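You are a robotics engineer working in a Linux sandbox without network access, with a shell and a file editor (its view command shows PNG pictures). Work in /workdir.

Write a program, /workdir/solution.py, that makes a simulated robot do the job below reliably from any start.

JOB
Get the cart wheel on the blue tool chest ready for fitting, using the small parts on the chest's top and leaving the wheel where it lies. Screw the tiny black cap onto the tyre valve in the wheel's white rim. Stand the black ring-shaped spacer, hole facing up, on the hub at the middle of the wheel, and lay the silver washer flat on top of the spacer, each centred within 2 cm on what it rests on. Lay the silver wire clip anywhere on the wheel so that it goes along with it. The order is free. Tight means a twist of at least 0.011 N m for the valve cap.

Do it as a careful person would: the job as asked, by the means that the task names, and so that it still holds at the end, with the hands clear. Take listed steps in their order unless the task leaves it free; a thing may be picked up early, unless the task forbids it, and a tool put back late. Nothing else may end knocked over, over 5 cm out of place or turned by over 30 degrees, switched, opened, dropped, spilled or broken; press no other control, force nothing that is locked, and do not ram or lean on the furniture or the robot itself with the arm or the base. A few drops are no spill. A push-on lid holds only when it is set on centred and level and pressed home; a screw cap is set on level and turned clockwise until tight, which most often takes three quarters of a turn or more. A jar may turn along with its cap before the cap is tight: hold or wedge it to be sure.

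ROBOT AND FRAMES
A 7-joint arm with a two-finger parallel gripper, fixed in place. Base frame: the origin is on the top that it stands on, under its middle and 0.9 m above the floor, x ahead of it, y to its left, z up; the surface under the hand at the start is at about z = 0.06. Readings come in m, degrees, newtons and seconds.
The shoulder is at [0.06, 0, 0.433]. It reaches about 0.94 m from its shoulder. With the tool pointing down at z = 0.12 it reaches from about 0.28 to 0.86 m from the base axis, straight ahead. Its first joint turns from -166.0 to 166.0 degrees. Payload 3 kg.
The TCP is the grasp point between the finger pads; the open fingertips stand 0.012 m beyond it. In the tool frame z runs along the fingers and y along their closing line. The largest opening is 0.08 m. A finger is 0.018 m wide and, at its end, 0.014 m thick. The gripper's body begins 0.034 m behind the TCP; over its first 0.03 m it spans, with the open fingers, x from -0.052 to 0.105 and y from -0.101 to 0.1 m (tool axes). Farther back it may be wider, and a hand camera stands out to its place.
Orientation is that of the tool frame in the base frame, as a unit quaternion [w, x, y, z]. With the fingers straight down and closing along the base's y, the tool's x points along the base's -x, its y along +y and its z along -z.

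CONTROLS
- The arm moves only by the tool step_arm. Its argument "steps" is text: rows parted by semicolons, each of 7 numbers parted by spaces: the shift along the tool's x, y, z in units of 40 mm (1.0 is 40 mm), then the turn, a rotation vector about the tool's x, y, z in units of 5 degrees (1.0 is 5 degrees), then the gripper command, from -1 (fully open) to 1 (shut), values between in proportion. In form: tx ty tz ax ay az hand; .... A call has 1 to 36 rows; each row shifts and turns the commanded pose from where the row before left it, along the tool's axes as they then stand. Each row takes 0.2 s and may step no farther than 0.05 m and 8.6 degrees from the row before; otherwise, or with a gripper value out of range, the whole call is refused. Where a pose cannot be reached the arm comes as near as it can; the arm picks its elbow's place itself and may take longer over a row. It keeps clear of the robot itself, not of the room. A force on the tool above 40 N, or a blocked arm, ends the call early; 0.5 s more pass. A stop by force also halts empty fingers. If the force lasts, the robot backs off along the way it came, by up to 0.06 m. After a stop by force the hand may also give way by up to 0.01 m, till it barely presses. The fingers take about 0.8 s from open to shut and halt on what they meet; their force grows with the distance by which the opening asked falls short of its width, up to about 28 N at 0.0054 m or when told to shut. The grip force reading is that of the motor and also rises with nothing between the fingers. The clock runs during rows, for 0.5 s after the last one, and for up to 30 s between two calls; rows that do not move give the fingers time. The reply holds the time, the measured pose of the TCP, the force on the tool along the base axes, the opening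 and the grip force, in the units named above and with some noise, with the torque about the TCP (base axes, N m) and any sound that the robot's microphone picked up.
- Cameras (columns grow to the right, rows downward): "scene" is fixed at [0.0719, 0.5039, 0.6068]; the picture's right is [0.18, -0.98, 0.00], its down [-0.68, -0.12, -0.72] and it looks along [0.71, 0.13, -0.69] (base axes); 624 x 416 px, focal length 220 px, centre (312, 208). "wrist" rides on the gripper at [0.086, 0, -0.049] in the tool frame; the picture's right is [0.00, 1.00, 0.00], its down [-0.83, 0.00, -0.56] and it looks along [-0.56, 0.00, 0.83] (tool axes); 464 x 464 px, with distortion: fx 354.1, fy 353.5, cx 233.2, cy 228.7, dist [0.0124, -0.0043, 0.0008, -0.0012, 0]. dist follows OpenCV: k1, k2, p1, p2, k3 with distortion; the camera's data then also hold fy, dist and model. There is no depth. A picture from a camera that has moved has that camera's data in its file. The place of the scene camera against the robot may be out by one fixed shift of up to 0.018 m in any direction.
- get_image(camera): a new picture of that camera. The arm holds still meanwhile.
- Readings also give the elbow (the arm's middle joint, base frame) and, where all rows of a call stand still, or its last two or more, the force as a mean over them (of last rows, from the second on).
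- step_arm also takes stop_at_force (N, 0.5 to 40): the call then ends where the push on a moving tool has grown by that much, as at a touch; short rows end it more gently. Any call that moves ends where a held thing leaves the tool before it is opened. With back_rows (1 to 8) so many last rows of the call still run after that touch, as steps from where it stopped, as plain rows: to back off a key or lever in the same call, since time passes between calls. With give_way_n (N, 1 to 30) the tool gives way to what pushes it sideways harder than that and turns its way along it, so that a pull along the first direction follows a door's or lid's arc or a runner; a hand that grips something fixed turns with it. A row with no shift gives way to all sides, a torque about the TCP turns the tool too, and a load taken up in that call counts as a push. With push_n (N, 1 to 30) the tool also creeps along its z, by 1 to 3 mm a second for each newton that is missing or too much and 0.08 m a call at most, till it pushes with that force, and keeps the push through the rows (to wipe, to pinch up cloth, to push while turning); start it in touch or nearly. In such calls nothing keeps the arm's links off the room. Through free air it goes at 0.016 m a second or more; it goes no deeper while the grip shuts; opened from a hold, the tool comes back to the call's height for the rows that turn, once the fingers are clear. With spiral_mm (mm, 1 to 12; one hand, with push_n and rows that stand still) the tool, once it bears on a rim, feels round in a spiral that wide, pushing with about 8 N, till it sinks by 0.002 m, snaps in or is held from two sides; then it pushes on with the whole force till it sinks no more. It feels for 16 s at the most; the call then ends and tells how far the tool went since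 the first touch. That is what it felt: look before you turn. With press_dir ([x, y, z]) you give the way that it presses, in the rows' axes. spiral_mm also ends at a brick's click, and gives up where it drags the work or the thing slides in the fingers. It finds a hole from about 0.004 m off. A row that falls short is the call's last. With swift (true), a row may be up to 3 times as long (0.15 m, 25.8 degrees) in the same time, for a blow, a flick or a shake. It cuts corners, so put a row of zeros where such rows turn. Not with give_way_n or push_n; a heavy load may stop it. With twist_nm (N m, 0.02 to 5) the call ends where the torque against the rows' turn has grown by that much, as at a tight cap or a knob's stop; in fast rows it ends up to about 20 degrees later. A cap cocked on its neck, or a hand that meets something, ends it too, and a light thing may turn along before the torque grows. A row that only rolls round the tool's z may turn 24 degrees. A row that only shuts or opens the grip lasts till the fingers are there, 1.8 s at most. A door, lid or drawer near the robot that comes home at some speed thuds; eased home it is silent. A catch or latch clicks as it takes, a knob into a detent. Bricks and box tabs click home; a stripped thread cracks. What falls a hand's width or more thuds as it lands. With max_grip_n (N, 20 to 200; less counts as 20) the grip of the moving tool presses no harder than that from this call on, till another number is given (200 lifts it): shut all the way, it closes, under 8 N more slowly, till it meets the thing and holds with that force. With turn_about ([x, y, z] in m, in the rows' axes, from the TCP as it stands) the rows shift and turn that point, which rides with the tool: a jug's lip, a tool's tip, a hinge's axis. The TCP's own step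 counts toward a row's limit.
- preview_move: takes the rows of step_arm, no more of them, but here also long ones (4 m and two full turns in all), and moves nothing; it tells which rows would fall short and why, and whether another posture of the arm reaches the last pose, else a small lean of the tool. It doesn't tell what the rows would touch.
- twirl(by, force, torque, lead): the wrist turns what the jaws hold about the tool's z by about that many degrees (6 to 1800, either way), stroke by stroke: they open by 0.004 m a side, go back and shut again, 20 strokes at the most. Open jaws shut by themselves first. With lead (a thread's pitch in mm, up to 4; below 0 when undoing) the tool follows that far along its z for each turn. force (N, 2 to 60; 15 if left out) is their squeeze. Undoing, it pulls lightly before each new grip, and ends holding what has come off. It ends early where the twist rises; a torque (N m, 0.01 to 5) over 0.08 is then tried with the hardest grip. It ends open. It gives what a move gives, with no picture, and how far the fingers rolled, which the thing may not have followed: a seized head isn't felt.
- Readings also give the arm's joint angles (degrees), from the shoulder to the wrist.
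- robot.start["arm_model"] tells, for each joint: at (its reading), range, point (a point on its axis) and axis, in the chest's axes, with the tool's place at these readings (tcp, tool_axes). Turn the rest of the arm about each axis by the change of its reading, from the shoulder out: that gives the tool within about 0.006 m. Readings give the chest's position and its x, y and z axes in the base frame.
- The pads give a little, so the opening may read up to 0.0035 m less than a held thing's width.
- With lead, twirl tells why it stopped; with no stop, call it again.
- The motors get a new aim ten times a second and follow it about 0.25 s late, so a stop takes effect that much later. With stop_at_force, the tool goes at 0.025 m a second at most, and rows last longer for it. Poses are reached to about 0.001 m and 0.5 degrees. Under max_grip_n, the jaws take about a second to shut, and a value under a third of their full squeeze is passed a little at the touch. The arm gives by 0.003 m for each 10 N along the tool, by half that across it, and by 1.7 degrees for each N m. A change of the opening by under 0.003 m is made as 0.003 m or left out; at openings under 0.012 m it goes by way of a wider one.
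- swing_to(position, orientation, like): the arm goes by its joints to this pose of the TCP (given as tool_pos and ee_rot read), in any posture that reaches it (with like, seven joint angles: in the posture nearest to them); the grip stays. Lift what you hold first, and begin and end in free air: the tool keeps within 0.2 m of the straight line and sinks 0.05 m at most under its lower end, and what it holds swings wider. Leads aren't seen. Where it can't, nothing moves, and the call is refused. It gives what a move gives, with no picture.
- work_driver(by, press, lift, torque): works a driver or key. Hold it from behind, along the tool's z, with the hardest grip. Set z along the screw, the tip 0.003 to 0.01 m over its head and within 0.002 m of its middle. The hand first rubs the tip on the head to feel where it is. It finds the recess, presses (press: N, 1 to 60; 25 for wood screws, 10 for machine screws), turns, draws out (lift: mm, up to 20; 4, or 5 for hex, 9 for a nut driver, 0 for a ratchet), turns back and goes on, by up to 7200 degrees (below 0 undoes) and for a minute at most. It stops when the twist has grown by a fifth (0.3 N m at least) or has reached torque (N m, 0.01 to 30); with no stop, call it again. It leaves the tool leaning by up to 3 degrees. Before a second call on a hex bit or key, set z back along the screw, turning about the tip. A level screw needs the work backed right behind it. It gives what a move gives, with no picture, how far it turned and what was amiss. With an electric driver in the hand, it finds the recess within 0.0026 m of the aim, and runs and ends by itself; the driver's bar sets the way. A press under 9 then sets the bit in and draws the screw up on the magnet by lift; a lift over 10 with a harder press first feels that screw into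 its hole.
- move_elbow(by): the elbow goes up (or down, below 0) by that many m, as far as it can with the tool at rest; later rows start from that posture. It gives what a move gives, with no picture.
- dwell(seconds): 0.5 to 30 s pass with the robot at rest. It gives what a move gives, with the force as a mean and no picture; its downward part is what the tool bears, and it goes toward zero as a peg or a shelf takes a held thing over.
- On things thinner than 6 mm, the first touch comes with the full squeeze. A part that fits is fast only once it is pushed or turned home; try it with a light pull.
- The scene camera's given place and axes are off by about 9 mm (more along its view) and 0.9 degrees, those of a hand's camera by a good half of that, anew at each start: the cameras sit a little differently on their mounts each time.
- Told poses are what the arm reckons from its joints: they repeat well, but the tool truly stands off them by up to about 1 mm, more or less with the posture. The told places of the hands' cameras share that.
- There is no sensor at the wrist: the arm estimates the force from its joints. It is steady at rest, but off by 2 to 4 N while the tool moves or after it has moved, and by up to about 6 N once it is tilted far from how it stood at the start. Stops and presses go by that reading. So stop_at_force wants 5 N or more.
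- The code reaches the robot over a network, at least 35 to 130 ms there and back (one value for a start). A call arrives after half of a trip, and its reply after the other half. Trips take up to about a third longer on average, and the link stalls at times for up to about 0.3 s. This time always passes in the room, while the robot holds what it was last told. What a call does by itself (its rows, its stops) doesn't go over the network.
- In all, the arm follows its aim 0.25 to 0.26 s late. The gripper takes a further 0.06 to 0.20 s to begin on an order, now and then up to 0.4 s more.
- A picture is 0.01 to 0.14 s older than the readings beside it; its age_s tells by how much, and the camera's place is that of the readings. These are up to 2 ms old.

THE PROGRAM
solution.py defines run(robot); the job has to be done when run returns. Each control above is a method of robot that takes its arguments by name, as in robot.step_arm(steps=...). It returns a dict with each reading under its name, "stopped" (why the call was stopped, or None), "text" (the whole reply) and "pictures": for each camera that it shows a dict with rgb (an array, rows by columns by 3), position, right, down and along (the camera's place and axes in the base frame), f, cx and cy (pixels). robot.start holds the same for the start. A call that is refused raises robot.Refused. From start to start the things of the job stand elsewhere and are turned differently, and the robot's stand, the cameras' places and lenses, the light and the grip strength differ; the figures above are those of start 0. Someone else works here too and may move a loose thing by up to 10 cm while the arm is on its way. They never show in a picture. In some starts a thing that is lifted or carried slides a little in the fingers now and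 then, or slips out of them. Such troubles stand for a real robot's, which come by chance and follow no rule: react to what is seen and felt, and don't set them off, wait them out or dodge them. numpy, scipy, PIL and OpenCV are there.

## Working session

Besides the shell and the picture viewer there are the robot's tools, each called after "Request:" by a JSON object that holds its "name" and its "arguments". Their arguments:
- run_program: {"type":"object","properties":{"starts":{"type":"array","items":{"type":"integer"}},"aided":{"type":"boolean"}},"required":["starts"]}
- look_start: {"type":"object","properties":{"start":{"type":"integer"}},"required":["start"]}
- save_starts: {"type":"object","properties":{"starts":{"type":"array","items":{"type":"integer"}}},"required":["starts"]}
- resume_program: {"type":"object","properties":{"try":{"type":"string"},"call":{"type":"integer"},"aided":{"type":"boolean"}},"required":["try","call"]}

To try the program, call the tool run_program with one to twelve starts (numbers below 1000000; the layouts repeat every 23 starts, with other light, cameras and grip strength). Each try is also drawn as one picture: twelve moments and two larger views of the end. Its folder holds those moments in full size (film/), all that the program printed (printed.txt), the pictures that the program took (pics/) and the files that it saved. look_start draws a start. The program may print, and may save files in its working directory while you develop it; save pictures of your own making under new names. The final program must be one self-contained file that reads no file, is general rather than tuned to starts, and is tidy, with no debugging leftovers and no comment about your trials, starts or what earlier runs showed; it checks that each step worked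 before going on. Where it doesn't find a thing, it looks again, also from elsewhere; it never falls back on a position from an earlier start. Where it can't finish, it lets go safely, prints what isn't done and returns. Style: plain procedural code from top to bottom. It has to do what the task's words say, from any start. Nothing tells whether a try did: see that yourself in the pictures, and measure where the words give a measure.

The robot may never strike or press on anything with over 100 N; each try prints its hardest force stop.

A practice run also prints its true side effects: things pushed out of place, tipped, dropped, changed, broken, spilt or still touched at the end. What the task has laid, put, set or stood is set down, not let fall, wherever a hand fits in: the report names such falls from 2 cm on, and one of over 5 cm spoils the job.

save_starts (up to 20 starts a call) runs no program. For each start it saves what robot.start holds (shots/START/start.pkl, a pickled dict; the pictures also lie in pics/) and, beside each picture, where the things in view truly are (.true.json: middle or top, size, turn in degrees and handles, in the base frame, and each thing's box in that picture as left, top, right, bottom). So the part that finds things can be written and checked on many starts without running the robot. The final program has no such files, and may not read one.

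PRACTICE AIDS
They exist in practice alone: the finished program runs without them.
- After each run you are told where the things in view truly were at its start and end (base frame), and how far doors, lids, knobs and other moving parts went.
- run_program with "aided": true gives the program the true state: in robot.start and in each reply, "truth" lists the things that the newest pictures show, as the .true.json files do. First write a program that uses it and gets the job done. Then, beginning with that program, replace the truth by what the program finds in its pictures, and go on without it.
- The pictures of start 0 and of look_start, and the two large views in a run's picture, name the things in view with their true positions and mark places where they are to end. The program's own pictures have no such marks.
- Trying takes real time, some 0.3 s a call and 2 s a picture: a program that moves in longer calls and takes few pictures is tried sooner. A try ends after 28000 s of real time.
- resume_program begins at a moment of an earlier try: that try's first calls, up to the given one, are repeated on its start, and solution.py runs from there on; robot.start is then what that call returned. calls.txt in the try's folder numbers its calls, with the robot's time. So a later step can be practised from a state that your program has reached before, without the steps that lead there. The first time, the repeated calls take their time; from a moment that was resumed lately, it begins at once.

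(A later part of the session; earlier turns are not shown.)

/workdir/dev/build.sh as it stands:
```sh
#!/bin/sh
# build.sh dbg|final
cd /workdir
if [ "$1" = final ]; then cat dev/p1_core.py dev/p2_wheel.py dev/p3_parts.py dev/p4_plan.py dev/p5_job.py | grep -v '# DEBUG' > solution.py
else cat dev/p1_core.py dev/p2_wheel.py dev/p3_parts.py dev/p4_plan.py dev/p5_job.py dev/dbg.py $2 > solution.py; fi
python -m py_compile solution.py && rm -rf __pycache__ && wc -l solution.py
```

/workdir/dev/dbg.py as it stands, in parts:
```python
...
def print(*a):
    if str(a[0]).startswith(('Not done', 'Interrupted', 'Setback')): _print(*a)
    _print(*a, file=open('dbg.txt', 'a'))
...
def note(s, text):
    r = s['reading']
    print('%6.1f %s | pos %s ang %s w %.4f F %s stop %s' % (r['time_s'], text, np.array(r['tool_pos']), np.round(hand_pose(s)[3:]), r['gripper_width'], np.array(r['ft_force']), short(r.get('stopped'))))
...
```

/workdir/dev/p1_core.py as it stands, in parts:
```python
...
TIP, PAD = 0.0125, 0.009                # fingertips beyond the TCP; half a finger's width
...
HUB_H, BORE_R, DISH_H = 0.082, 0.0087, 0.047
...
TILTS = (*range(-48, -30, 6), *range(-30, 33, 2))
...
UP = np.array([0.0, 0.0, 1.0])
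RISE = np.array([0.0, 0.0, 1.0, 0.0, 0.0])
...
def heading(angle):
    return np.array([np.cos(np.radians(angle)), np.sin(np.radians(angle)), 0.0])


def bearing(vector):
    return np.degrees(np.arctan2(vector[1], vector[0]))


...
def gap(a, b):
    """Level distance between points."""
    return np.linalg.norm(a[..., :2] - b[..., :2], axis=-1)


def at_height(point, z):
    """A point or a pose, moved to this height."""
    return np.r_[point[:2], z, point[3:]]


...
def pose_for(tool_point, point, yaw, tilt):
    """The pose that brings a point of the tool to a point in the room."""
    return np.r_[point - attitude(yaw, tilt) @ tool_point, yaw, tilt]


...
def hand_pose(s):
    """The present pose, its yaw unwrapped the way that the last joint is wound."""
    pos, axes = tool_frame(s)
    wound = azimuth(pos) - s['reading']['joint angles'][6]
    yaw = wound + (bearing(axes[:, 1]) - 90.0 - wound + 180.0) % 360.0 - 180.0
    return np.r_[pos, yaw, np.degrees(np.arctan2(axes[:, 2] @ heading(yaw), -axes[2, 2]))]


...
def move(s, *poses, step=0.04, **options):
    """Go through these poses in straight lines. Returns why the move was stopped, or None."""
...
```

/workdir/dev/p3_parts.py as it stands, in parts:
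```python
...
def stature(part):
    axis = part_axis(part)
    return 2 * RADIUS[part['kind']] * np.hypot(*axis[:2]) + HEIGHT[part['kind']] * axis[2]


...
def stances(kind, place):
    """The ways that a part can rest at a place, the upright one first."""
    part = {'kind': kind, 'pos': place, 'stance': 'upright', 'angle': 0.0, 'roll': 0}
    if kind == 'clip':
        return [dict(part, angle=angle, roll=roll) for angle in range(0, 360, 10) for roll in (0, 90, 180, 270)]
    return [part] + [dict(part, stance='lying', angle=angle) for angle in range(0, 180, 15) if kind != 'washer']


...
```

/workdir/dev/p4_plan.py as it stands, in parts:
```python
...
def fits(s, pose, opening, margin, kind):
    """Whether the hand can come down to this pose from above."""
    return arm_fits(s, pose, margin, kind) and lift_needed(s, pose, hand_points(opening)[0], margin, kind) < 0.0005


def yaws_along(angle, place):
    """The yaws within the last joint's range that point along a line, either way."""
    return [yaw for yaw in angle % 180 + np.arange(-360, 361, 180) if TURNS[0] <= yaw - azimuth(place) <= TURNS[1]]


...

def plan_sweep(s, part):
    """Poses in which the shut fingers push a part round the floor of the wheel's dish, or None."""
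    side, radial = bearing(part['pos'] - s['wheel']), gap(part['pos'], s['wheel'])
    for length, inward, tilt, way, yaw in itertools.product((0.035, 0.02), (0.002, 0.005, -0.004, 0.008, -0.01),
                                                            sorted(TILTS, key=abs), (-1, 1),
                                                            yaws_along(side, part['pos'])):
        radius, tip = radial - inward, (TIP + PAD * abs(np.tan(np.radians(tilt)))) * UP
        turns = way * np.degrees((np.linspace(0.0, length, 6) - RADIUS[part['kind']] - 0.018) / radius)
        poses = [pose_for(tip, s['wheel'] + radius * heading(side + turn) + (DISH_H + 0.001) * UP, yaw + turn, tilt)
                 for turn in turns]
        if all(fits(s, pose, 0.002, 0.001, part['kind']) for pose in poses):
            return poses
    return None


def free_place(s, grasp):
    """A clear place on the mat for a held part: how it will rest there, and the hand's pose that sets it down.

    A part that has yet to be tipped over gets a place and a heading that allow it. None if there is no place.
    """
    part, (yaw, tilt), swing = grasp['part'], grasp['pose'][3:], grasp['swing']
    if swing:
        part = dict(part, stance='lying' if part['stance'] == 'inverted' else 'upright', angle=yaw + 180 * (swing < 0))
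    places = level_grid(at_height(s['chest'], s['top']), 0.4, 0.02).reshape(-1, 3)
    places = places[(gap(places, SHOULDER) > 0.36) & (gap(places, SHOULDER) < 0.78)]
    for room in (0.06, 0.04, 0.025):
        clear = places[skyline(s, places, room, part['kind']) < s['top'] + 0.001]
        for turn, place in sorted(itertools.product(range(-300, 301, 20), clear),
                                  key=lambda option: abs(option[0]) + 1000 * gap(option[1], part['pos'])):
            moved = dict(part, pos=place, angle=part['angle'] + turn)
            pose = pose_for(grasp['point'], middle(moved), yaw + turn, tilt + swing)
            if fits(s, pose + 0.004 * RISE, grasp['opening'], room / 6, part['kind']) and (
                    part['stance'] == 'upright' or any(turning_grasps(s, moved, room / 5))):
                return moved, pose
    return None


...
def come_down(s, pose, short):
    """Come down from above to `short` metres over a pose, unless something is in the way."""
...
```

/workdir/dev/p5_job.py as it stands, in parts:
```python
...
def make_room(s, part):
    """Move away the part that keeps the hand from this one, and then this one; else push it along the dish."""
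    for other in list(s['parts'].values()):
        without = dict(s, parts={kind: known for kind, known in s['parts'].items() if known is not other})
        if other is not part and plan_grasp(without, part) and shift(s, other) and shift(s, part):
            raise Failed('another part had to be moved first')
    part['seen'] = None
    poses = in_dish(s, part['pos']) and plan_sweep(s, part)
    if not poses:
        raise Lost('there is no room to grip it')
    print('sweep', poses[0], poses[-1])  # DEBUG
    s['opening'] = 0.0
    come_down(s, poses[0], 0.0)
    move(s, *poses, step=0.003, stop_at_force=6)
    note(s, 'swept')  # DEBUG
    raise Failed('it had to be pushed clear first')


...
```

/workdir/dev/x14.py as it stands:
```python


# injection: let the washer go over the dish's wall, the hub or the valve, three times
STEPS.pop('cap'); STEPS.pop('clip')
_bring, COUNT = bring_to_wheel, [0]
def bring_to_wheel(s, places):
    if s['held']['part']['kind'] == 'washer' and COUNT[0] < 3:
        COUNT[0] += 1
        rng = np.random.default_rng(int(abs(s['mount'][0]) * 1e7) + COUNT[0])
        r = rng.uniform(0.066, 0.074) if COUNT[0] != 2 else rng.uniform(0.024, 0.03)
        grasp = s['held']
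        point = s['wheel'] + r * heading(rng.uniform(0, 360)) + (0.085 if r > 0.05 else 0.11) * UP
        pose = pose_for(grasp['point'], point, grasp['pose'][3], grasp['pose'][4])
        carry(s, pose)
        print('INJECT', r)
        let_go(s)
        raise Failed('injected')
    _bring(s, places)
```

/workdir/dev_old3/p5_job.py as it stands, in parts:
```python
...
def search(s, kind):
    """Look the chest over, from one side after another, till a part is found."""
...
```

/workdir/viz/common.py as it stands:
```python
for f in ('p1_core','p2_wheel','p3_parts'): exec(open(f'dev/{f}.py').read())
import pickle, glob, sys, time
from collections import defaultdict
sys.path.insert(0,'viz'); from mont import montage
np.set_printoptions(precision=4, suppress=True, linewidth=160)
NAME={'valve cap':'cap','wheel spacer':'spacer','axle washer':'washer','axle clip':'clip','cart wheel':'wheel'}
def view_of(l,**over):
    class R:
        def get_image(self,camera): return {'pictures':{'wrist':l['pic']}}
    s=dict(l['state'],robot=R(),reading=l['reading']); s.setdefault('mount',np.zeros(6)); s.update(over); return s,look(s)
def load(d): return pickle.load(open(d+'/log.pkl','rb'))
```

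Request:
{"name": "run_program", "arguments": {"starts": [344,46,47,49,50,52], "aided": true}}

```text
start 344: the program ran to its end; ended at 533 s after 258 calls; force stops 0; side effects: none; picture: runs/049_start344/film.png
truly, at the start (base frame, m): cart wheel middle [0.474, 0.318, 0.103], turned 135.0 degrees; wheel spacer middle [0.697, 0.569, 0.071], turned -68.0 degrees; axle washer middle [0.684, 0.51, 0.061], turned 88.0 degrees; axle clip middle [0.707, 0.405, 0.061], turned 135.0 degrees
truly, at the end (base frame, m): cart wheel middle [0.474, 0.318, 0.103], turned 135.0 degrees; wheel spacer middle [0.474, 0.318, 0.154], turned -84.0 degrees; axle washer middle [0.474, 0.319, 0.166], turned 47.0 degrees; axle clip middle [0.707, 0.405, 0.061], turned 135.0 degrees; top tool chest drawer middle [0.467, 0.452, -0.03], slid to 0.0 (shut 0.0, open 0.375); second tool chest drawer middle [0.467, 0.452, -0.126], slid to 0.0 (shut 0.0, open 0.375)
truly, parts that move: top tool chest drawer slides from 0 (shut) to 375 (open) mm: 0 at the start, 0 to 0 on the way, 0 at the end; second tool chest drawer slides from 0 (shut) to 375 (open) mm: 0 at the start, 0 to 0 on the way, 0 at the end; third tool chest drawer slides from 0 (shut) to 375 (open) mm: 0 at the start, 0 to 0 on the way, 0 at the end; fourth tool chest drawer slides from 0 (shut) to 375 (open) mm: 0 at the start, 0 to 0 on the way, 0 at the end
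Setback with the washer: a move was stopped in row 4: the held thing left the tool.
Setback with the washer: injected.
Setback with the washer: a move was stopped in row 6: the held thing left the tool.
Setback with the washer: injected.

start 46: the program ran to its end; ended at 679 s after 345 calls; force stops 0; side effects: none; picture: runs/049_start46/film.png
truly, at the start (base frame, m): cart wheel middle [0.485, 0.277, 0.103], turned -176.0 degrees; wheel spacer middle [0.589, 0.564, 0.071], turned 98.0 degrees; axle washer middle [0.647, 0.538, 0.061], turned 131.0 degrees; axle clip middle [0.742, 0.441, 0.061], turned 135.0 degrees
truly, at the end (base frame, m): cart wheel middle [0.485, 0.277, 0.103], turned -176.0 degrees; wheel spacer middle [0.484, 0.277, 0.154], turned 98.0 degrees; axle washer middle [0.422, 0.271, 0.12], turned 33.0 degrees; axle clip middle [0.742, 0.441, 0.061], turned 135.0 degrees; top tool chest drawer middle [0.502, 0.488, -0.03], slid to 0.0 (shut 0.0, open 0.375); second tool chest drawer middle [0.502, 0.488, -0.126], slid to 0.0 (shut 0.0, open 0.375)
truly, parts that move: top tool chest drawer slides from 0 (shut) to 375 (open) mm: 0 at the start, 0 to 0 on the way, 0 at the end; second tool chest drawer slides from 0 (shut) to 375 (open) mm: 0 at the start, 0 to 0 on the way, 0 at the end; third tool chest drawer slides from 0 (shut) to 375 (open) mm: 0 at the start, 0 to 0 on the way, 0 at the end; fourth tool chest drawer slides from 0 (shut) to 375 (open) mm: 0 at the start, 0 to 0 on the way, 0 at the end
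Setback with the washer: injected.
Setback with the washer: there is no room to grip it.
Setback with the washer: there is no room to grip it.
Setback with the washer: there is no room to grip it.
Not done: the washer is not in its place (there is no room to grip it).

start 47: the program ran to its end; ended at 964 s after 454 calls; force stops 0; side effects: none; picture: runs/049_start47/film.png
truly, at the start (base frame, m): cart wheel middle [0.486, -0.048, 0.103], turned -7.0 degrees; wheel spacer middle [0.842, 0.04, 0.071], turned 118.0 degrees; axle washer middle [0.841, -0.089, 0.061], turned -155.0 degrees; axle clip middle [0.736, -0.213, 0.061], turned 90.0 degrees
truly, at the end (base frame, m): cart wheel middle [0.486, -0.049, 0.103], turned -8.0 degrees; wheel spacer middle [0.486, -0.049, 0.154], turned 116.0 degrees; axle washer middle [0.553, -0.058, 0.119], turned -17.0 degrees; top tool chest drawer middle [0.6, -0.01, -0.03], slid to 0.0 (shut 0.0, open 0.375); second tool chest drawer middle [0.6, -0.01, -0.126], slid to 0.0 (shut 0.0, open 0.375)
truly, parts that move: top tool chest drawer slides from 0 (shut) to 375 (open) mm: 0 at the start, 0 to 0 on the way, 0 at the end; second tool chest drawer slides from 0 (shut) to 375 (open) mm: 0 at the start, 0 to 0 on the way, 0 at the end; third tool chest drawer slides from 0 (shut) to 375 (open) mm: 0 at the start, 0 to 0 on the way, 0 at the end; fourth tool chest drawer slides from 0 (shut) to 375 (open) mm: 0 at the start, 0 to 0 on the way, 0 at the end
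Setback with the washer: it is not in the fingers.
Setback with the washer: injected.
Setback with the washer: injected.
Setback with the washer: injected.
Setback with the washer: it had to be pushed clear first.
Setback with the washer: there is no room to grip it.
Setback with the washer: there is no room to grip it.
Not done: the washer is not in its place (there is no room to grip it).

start 49: the program ran to its end; ended at 540 s after 266 calls; force stops 0; side effects: none; picture: runs/049_start49/film.png
truly, at the start (base frame, m): cart wheel middle [0.422, 0.308, 0.103], turned 108.0 degrees; wheel spacer middle [0.62, 0.558, 0.071], turned 144.0 degrees; axle washer middle [0.69, 0.41, 0.061], turned 146.0 degrees; axle clip middle [0.671, 0.441, 0.061], turned 135.0 degrees
truly, at the end (base frame, m): cart wheel middle [0.422, 0.308, 0.103], turned 108.0 degrees; wheel spacer middle [0.422, 0.308, 0.154], turned 144.0 degrees; axle washer middle [0.423, 0.308, 0.166], turned 154.0 degrees; axle clip middle [0.671, 0.441, 0.061], turned 135.0 degrees; top tool chest drawer middle [0.432, 0.488, -0.03], slid to 0.0 (shut 0.0, open 0.375); valve cap middle [0.474, 0.601, 0.066], turned 135.0 degrees
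truly, parts that move: top tool chest drawer slides from 0 (shut) to 375 (open) mm: 0 at the start, 0 to 0 on the way, 0 at the end
Setback with the washer: injected.
Setback with the washer: injected.
Setback with the washer: injected.

start 50: the program ran to its end; ended at 893 s after 299 calls; force stops 0; side effects: none; picture: runs/049_start50/film.png
truly, at the start (base frame, m): cart wheel middle [0.455, 0.207, 0.103], turned 70.0 degrees; wheel spacer middle [0.765, 0.256, 0.071], turned -48.0 degrees; axle washer middle [0.799, 0.146, 0.061], turned -7.0 degrees; axle clip middle [0.736, 0.037, 0.061], turned 90.0 degrees
truly, at the end (base frame, m): cart wheel middle [0.454, 0.21, 0.103], turned 71.0 degrees; wheel spacer middle [0.455, 0.209, 0.154], turned -47.0 degrees; axle washer middle [0.489, 0.262, 0.108], turned 37.0 degrees; axle clip middle [0.736, 0.037, 0.061], turned 90.0 degrees; top tool chest drawer middle [0.6, 0.24, -0.03], slid to 0.0 (shut 0.0, open 0.375); second tool chest drawer middle [0.6, 0.24, -0.126], slid to 0.0 (shut 0.0, open 0.375)
truly, parts that move: top tool chest drawer slides from 0 (shut) to 375 (open) mm: 0 at the start, 0 to 0 on the way, 0 at the end; second tool chest drawer slides from 0 (shut) to 375 (open) mm: 0 at the start, 0 to 0 on the way, 0 at the end; third tool chest drawer slides from 0 (shut) to 375 (open) mm: 0 at the start, 0 to 0 on the way, 0 at the end; fourth tool chest drawer slides from 0 (shut) to 375 (open) mm: 0 at the start, 0 to 0 on the way, 0 at the end
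Setback with the washer: injected.
Setback with the washer: it had to be pushed clear first.
Setback with the washer: it had to be pushed clear first.
Setback with the washer: it had to be pushed clear first.
Setback with the washer: it had to be pushed clear first.
Setback with the washer: it had to be pushed clear first.
Setback with the washer: it had to be pushed clear first.
Setback with the washer: it had to be pushed clear first.
Setback with the washer: there is no room to grip it.
Not done: the washer is not in its place (there is no room to grip it).

start 52: the program ran to its end; ended at 1475 s after 611 calls; force stops 0; side effects: none; picture: runs/049_start52/film.png
truly, at the start (base frame, m): cart wheel middle [0.405, 0.313, 0.103], turned -24.0 degrees; wheel spacer middle [0.568, 0.562, 0.071], turned -101.0 degrees; axle washer middle [0.628, 0.478, 0.061], turned 15.0 degrees; axle clip middle [0.707, 0.405, 0.061], turned 135.0 degrees; valve cap middle [0.509, 0.566, 0.066], turned 135.0 degrees; top tool chest drawer middle [0.467, 0.452, -0.03], slid to 0.0 (shut 0.0, open 0.375)
truly, at the end (base frame, m): cart wheel middle [0.405, 0.313, 0.103], turned -24.0 degrees; wheel spacer middle [0.406, 0.314, 0.154], turned -102.0 degrees; axle washer middle [0.407, 0.314, 0.166], turned 114.0 degrees; top tool chest drawer middle [0.467, 0.452, -0.03], slid to 0.0 (shut 0.0, open 0.375); second tool chest drawer middle [0.467, 0.452, -0.126], slid to 0.0 (shut 0.0, open 0.375)
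truly, parts that move: top tool chest drawer slides from 0 (shut) to 375 (open) mm: 0 at the start, 0 to 0 on the way, 0 at the end; second tool chest drawer slides from 0 (shut) to 375 (open) mm: 0 at the start, 0 to 0 on the way, 0 at the end; third tool chest drawer slides from 0 (shut) to 375 (open) mm: 0 at the start, 0 to 0 on the way, 0 at the end; fourth tool chest drawer slides from 0 (shut) to 375 (open) mm: 0 at the start, 0 to 0 on the way, 0 at the end
Setback with the washer: injected.
Setback with the washer: it had to be pushed clear first.
Setback with the washer: another part had to be moved first.
Setback with the washer: injected.
Setback with the washer: injected.
Setback with the washer: it had to be pushed clear first.
```

```bash
cd /workdir; cat > viz/dish.py <<'E'
import re,sys,pickle,numpy as np
for k in sys.argv[2:]:
    d='runs/%s_start%s'%(sys.argv[1],k); L=pickle.load(open(d+'/log.pkl','rb')); s=L[-1]['state']; w=1000*s['wheel']
    print('==',k,'valve %.0f'%s['valve_angle'],'az %.0f'%np.degrees(np.arctan2(w[1],w[0]-60)),'d %.0f'%np.hypot(w[1],w[0]-60))
    def pol(p): return 'r%.0f a%.0f'%(np.hypot(*(p[:2]-w[:2])),np.degrees(np.arctan2(p[1]-w[1],p[0]-w[0]))%360)
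    v=lambda x: np.array(x.split(),float); out=[]; on=False
    for l in open(d+'/dbg.txt'):
        on=on or 'INJECT' in l
        if not on: continue
        m=re.search(r'%s\[([^]]*)\]/(\d+)'%'washer',l)
        if l.startswith('INJECT'): out.append('\nINJ')
        elif l.startswith('SEEN') and 'review' in l and m: p=v(m[1]); out.append('\n  true %s h%.0f t%s:'%(pol(p),p[2],m[2]))
        elif l.startswith('examined'):
            p=v(re.findall(r'\[([-\d. ]*)\]',l)[-1])
            if np.hypot(*(p[:2]-w[:2]))<85: out.append('ex(%s %s roll %s)'%(pol(p),'/'.join(re.findall(r"', ([-\d.]+)\)",l)),l.split()[-1]))
            else: out.append('.')
        elif l.startswith('shift'): p=v(re.findall(r'\[([-\d. e]*)\]',l)[0]); out.append('shift %s(%s tilt %.0f)'%(l.split()[1],pol(1000*p),p[4]))
        elif l.startswith('sweep'): a,b=(v(x) for x in re.findall(r'\[([-\d. e]*)\]',l)); out.append('sweep(%s>%s tilt %.0f)'%(pol(1000*a),pol(1000*b),a[4]))
        elif 'swept' in l: out.append('to %s %s'%(pol(1000*v(re.findall(r'\[([-\d. e]*)\]',l)[0])),l.split('stop')[-1].strip()))
        elif 'gripped' in l: out.append('w'+re.search(r' w (\S*)',l)[1][2:])
        elif 'FAILED' in l and 'inject' not in l and 'pushed' not in l: out.append('F:'+l.split('FAILED')[1].split('|')[0][-24:])
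    print(' '.join(out))
E
python viz/dish.py 049 344 46 47 49 50 52
```

```text
== 344 valve 136 az 38 d 522

INJ 
  true r36 a269 h48 t180: ex(r36 a270 0.61/0.08 roll 0) shift washer(r39 a271 tilt -8) w0269 F:eld thing left the tool  
  true r106 a267 h86 t180: . shift washer(r106 a267 tilt 0) w0288 . w0291 
INJ 
  true r49 a1 h48 t0: ex(r49 a1 0.72/0.16 roll 0) shift washer(r48 a1 tilt -4) w0269 . w0291 
  true r1 a63 h106 t0:
== 46 valve 184 az 33 d 508

INJ 
  true r63 a186 h60 t120: ex(r63 a185 0.18/0.19 roll 70) F:e is no room to grip it  
  true r63 a186 h60 t120: ex(r62 a185 0.19/0.2 roll 70) F:e is no room to grip it  
  true r63 a186 h60 t120: ex(r63 a185 0.18/0.19 roll 70) . F:e is no room to grip it  
  true r63 a186 h60 t120:
== 47 valve 352 az -6 d 429

INJ 
  true r48 a150 h48 t180: ex(r47 a150 0.62/0.13 roll 0) shift washer(r47 a150 tilt -2) w0268 . w0285 
INJ 
  true r32 a260 h48 t0: ex(r31 a261 0.69/0.17 roll 0) shift washer(r39 a259 tilt -6) w0266 . w0287 
INJ 
  true r67 a23 h59 t52: ex(r67 a24 0.19/0.32 roll 50) sweep(r62 a54>r62 a22 tilt 0) to r61 a30 row 16: touch 
  true r68 a351 h59 t48: ex(r68 a352 0.18/0.29 roll 50) ex(r60 a284 0.04/-0.1 roll 0) F:e is no room to grip it  
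  true r68 a351 h59 t48: ex(r68 a351 0.19/0.27 roll 50) ex(r62 a284 0.05/-0.1 roll 0) F:e is no room to grip it  
  true r68 a351 h59 t48:
== 49 valve 108 az 40 d 476

INJ 
  true r45 a46 h48 t180: ex(r46 a46 0.65/0.16 roll 0) shift washer(r46 a46 tilt -4) w0286 . w0286 
INJ 
  true r38 a295 h48 t0: . ex(r38 a297 0.77/0.23 roll 0) shift washer(r43 a298 tilt -4) w0268 . w0270 
INJ 
  true r63 a176 h48 t0: ex(r63 a175 0.47/0.11 roll 0) shift washer(r55 a175 tilt 0) w0268 . w0286 
  true r0 a312 h106 t0:
== 50 valve 70 az 28 d 446

INJ 
  true r67 a39 h59 t50: . . ex(r66 a38 0.23/0.46 roll 50) sweep(r61 a7>r61 a40 tilt 0) to r61 a24 row 11: touch 
  true r63 a55 h48 t0: ex(r63 a55 0.35/0.13 roll 0) sweep(r61 a24>r61 a42 tilt 0) to r61 a29 row 7: touch 
  true r64 a56 h48 t0: ex(r63 a56 0.35/0.11 roll 0) sweep(r61 a25>r61 a43 tilt 0) to r61 a30 row 7: touch 
  true r64 a57 h48 t0: ex(r64 a57 0.34/0.13 roll 0) sweep(r62 a26>r62 a45 tilt 0) to r62 a31 row 7: touch 
  true r64 a57 h48 t0: ex(r64 a57 0.33/0.02 roll 0) sweep(r62 a26>r62 a45 tilt 0) to r62 a32 row 7: touch 
  true r64 a57 h48 t0: ex(r64 a57 0.35/0.01 roll 0) sweep(r62 a26>r62 a45 tilt 0) to r62 a31 row 7: touch 
  true r64 a58 h48 t0: ex(r64 a58 0.33/0.01 roll 0) sweep(r62 a27>r62 a46 tilt 0) to r62 a32 row 6: touch 
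  true r65 a59 h48 t0: ex(r65 a59 0.32/0.0 roll 0) F:e is no room to grip it  
  true r65 a59 h48 t0:
== 52 valve 336 az 42 d 466

INJ 
  true r67 a281 h60 t53: ex(r68 a280 0.16/0.31 roll 50) sweep(r64 a310>r64 a278 tilt 4) to r64 a289 row 13: touch 
  true r63 a261 h48 t0: ex(r63 a261 0.4/0.1 roll 0) shift spacer(r1 a214 tilt 0) w0238 shift washer(r55 a261 tilt 2) w0266 F:t had to be moved first  
  true r238 a283 h1 t0: . w0236 
  true r238 a283 h1 t0: . w0278 
INJ . ex(r36 a325 0.64/0.14 roll 0) shift washer(r39 a326 tilt -8) w0265 . w0268 
INJ 
  true r67 a282 h60 t125: . . ex(r69 a282 0.18/0.29 roll 50) . . . . . . . . . . . . . . . . . . sweep(r64 a312>r64 a280 tilt 2) to r64 a281 None 
  true r58 a246 h48 t180: ex(r58 a247 0.6/0.14 roll 0) shift washer(r53 a248 tilt -4) w0286 . w0274 
  true r2 a37 h106 t180:
```

```bash
cd /workdir && mkdir -p dev_old8 && cp dev/p*.py dev_old8/ && python - <<'E'
def sub(f,a,b):
    t=open(f).read(); assert t.count(a)==1,(f,a); open(f,'w').write(t.replace(a,b))
t=open('dev/p4_plan.py').read()
old=t[t.index('def plan_sweep'):t.index('def free_place')]
sub('dev/p4_plan.py',old,'''def plan_sweep(s, part):
    """Poses in which the shut fingers draw a part along the floor of the wheel's dish, away from the valve, or None."""
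    side, radial = bearing(part['pos'] - s['wheel']), gap(part['pos'], s['wheel'])
    way = np.copysign(1.0, heading(side - s['valve_angle'])[1])
    for ahead, last, inward, tilt, yaw in itertools.product((0, 8, 16, 22), (0.048, 0.054, 0.06), (0.005, -0.005, -0.012),
                                                            sorted(TILTS, key=abs), yaws_along(side, part['pos'])):
        tip = (TIP + PAD * abs(np.tan(np.radians(tilt)))) * UP
        poses = [pose_for(tip, s['wheel'] + radius * heading(side + way * turn) + DISH_H * UP, yaw + way * turn, tilt)
                 for radius, turn in np.linspace((radial - inward, ahead), (last, ahead + 35), 6)]
        if all(fits(s, pose + 0.001 * RISE, 0.002, 0.001, part['kind']) for pose in poses):
            return poses
    return None


''')
sub('dev/p5_job.py','''    come_down(s, poses[0], 0.0)
    move(s, *poses, step=0.003, stop_at_force=6)
''','''    come_down(s, poses[0], stature(part) + 0.002)
    move(s, poses[0], step=0.0015, stop_at_force=5)
    note(s, 'on it')  # DEBUG
    move(s, *(at_height(pose, hand_pose(s)[2]) for pose in poses), step=0.002, push_n=5)
''')
sub('dev/p5_job.py',"it had to be pushed clear first","it had to be drawn clear first")
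sub('dev/p5_job.py',"else push it along the dish","else draw it along the dish")
sub('dev/x14.py',"r = rng.uniform(0.066, 0.074) if COUNT[0] != 2 else rng.uniform(0.024, 0.03)","r = rng.uniform(0.062, 0.067)")
sub('dev/x14.py',"(0.085 if r > 0.05 else 0.11)","0.082")
sub('dev/x14.py',"heading(rng.uniform(0, 360))","heading(s['valve_angle'] + rng.choice([-1, 1]) * rng.uniform(25, 180 if COUNT[0] < 3 else 40))")
sub('viz/dish.py',"'pushed' not in l","'drawn clear' not in l")
sub('viz/dish.py',"        elif 'swept' in l:","        elif 'on it' in l: out.append('z%.0f'%(1000*v(re.findall(r'\\[([-\\d. e]*)\\]',l)[0])[2]-72.5))\n        elif 'swept' in l:")
E
cat > viz/t.py <<'E'
exec(open('viz/common.py').read()); exec(open('dev/p4_plan.py').read())
s=load('runs/049_start50')[-1]['state']; s['blocked']=[]; s['parts'].pop('washer',None); s['capped']=True
for r in (.032,.045,.058,.063,.068):
    row=''
    for a in (0,10,15,20,25,30,40,90,180):
        p=dict(stances('washer',s['wheel']+r*heading(s['valve_angle']+a)+DISH_H*UP)[0]); t=time.time(); q=plan_sweep(s,p)
        row+=' | %3d '%a+(('r%.0f a%+.0f>r%.0f t%d'%(1000*gap(q[0],s['wheel']),(bearing(q[0][:3]-s['wheel'])-s['valve_angle']-a+180)%360-180,1000*gap(q[-1],s['wheel']),q[0][4])) if q else 'none')
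    print(r,row)
E
python viz/t.py; sh dev/build.sh dbg dev/x14.py
```

```text
0.032  |   0 none |  10 none |  15 r45 a+22>r49 t-6 |  20 r45 a+16>r49 t-6 |  25 r45 a+16>r49 t-6 |  30 r45 a+8>r49 t-6 |  40 r45 a+0>r49 t-6 |  90 r45 a-0>r49 t-4 | 180 none
0.045  |   0 none |  10 r58 a+22>r49 t-4 |  15 r58 a+16>r49 t-6 |  20 r59 a+8>r50 t-10 |  25 r57 a+8>r48 t-2 |  30 r59 a+0>r50 t-8 |  40 r42 a-0>r50 t-10 |  90 r42 a+0>r50 t-8 | 180 r51 a+0>r55 t4
0.058  |   0 none |  10 r63 a+16>r48 t0 |  15 r63 a+16>r48 t0 |  20 r63 a+8>r48 t0 |  25 r55 a+8>r50 t-8 |  30 r63 a+0>r48 t0 |  40 r53 a-0>r48 t0 |  90 r53 a+0>r48 t0 | 180 r54 a+0>r55 t4
0.063  |   0 none |  10 r60 a+16>r50 t-10 |  15 r59 a+16>r49 t-4 |  20 r60 a+8>r50 t-10 |  25 r60 a-0>r50 t-10 |  30 r59 a+0>r49 t-6 |  40 r58 a+0>r48 t0 |  90 r58 a+0>r48 t0 | 180 r59 a+0>r55 t4
0.068  |   0 none |  10 r63 a+16>r48 t0 |  15 r63 a+16>r48 t0 |  20 r63 a+8>r48 t0 |  25 r63 a+8>r48 t0 |  30 r63 a+0>r48 t0 |  40 r63 a-0>r48 t0 |  90 r63 a+0>r48 t0 | 180 r64 a+0>r55 t4
1557 solution.py
```

```bash
cd /workdir && ls && wc -l dev/*.py && cat dev/build.sh && cat dev/x14.py
```

```text
dev
dev_old1
dev_old2
dev_old3
dev_old4
dev_old5
dev_old6
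dev_old7
dev_old8
final_v1.py
final_v2.py
final_v3.py
pics
runs
shots
solution.py
start0
viz
    80 dev/base.py
    27 dev/c1.py
    36 dev/cam.py
    49 dev/dbg.py
    20 dev/e1.py
    22 dev/e2.py
    11 dev/e3.py
     9 dev/e4.py
    11 dev/e5.py
     6 dev/e6.py
    41 dev/e7.py
     8 dev/e8.py
     4 dev/mkstate.py
   357 dev/p1_core.py
   172 dev/p2_wheel.py
    81 dev/p3_new.py
   287 dev/p3_parts.py
   328 dev/p4_plan.py
   346 dev/p5_job.py
     8 dev/x1.py
    10 dev/x10.py
    20 dev/x11.py
    31 dev/x12.py
     3 dev/x13.py
    18 dev/x14.py
    21 dev/x2.py
   108 dev/x3.py
    14 dev/x4.py
    19 dev/x5.py
    11 dev/x6.py
     5 dev/x7.py
     5 dev/x8.py
    20 dev/x9.py
  2188 total
#!/bin/sh
# build.sh dbg|final
cd /workdir
if [ "$1" = final ]; then cat dev/p1_core.py dev/p2_wheel.py dev/p3_parts.py dev/p4_plan.py dev/p5_job.py | grep -v '# DEBUG' > solution.py
else cat dev/p1_core.py dev/p2_wheel.py dev/p3_parts.py dev/p4_plan.py dev/p5_job.py dev/dbg.py $2 > solution.py; fi
python -m py_compile solution.py && rm -rf __pycache__ && wc -l solution.py


# injection: let the washer go over the dish's wall, the hub or the valve, three times
STEPS.pop('cap'); STEPS.pop('clip')
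_bring, COUNT = bring_to_wheel, [0]
def bring_to_wheel(s, places):
    if s['held']['part']['kind'] == 'washer' and COUNT[0] < 3:
        COUNT[0] += 1
        rng = np.random.default_rng(int(abs(s['mount'][0]) * 1e7) + COUNT[0])
        r = rng.uniform(0.062, 0.067)
        grasp = s['held']
        point = s['wheel'] + r * heading(s['valve_angle'] + rng.choice([-1, 1]) * rng.uniform(25, 180 if COUNT[0] < 3 else 40)) + 0.082 * UP
        pose = pose_for(grasp['point'], point, grasp['pose'][3], grasp['pose'][4])
        carry(s, pose)
        print('INJECT', r)
        let_go(s)
        raise Failed('injected')
    _bring(s, places)
```

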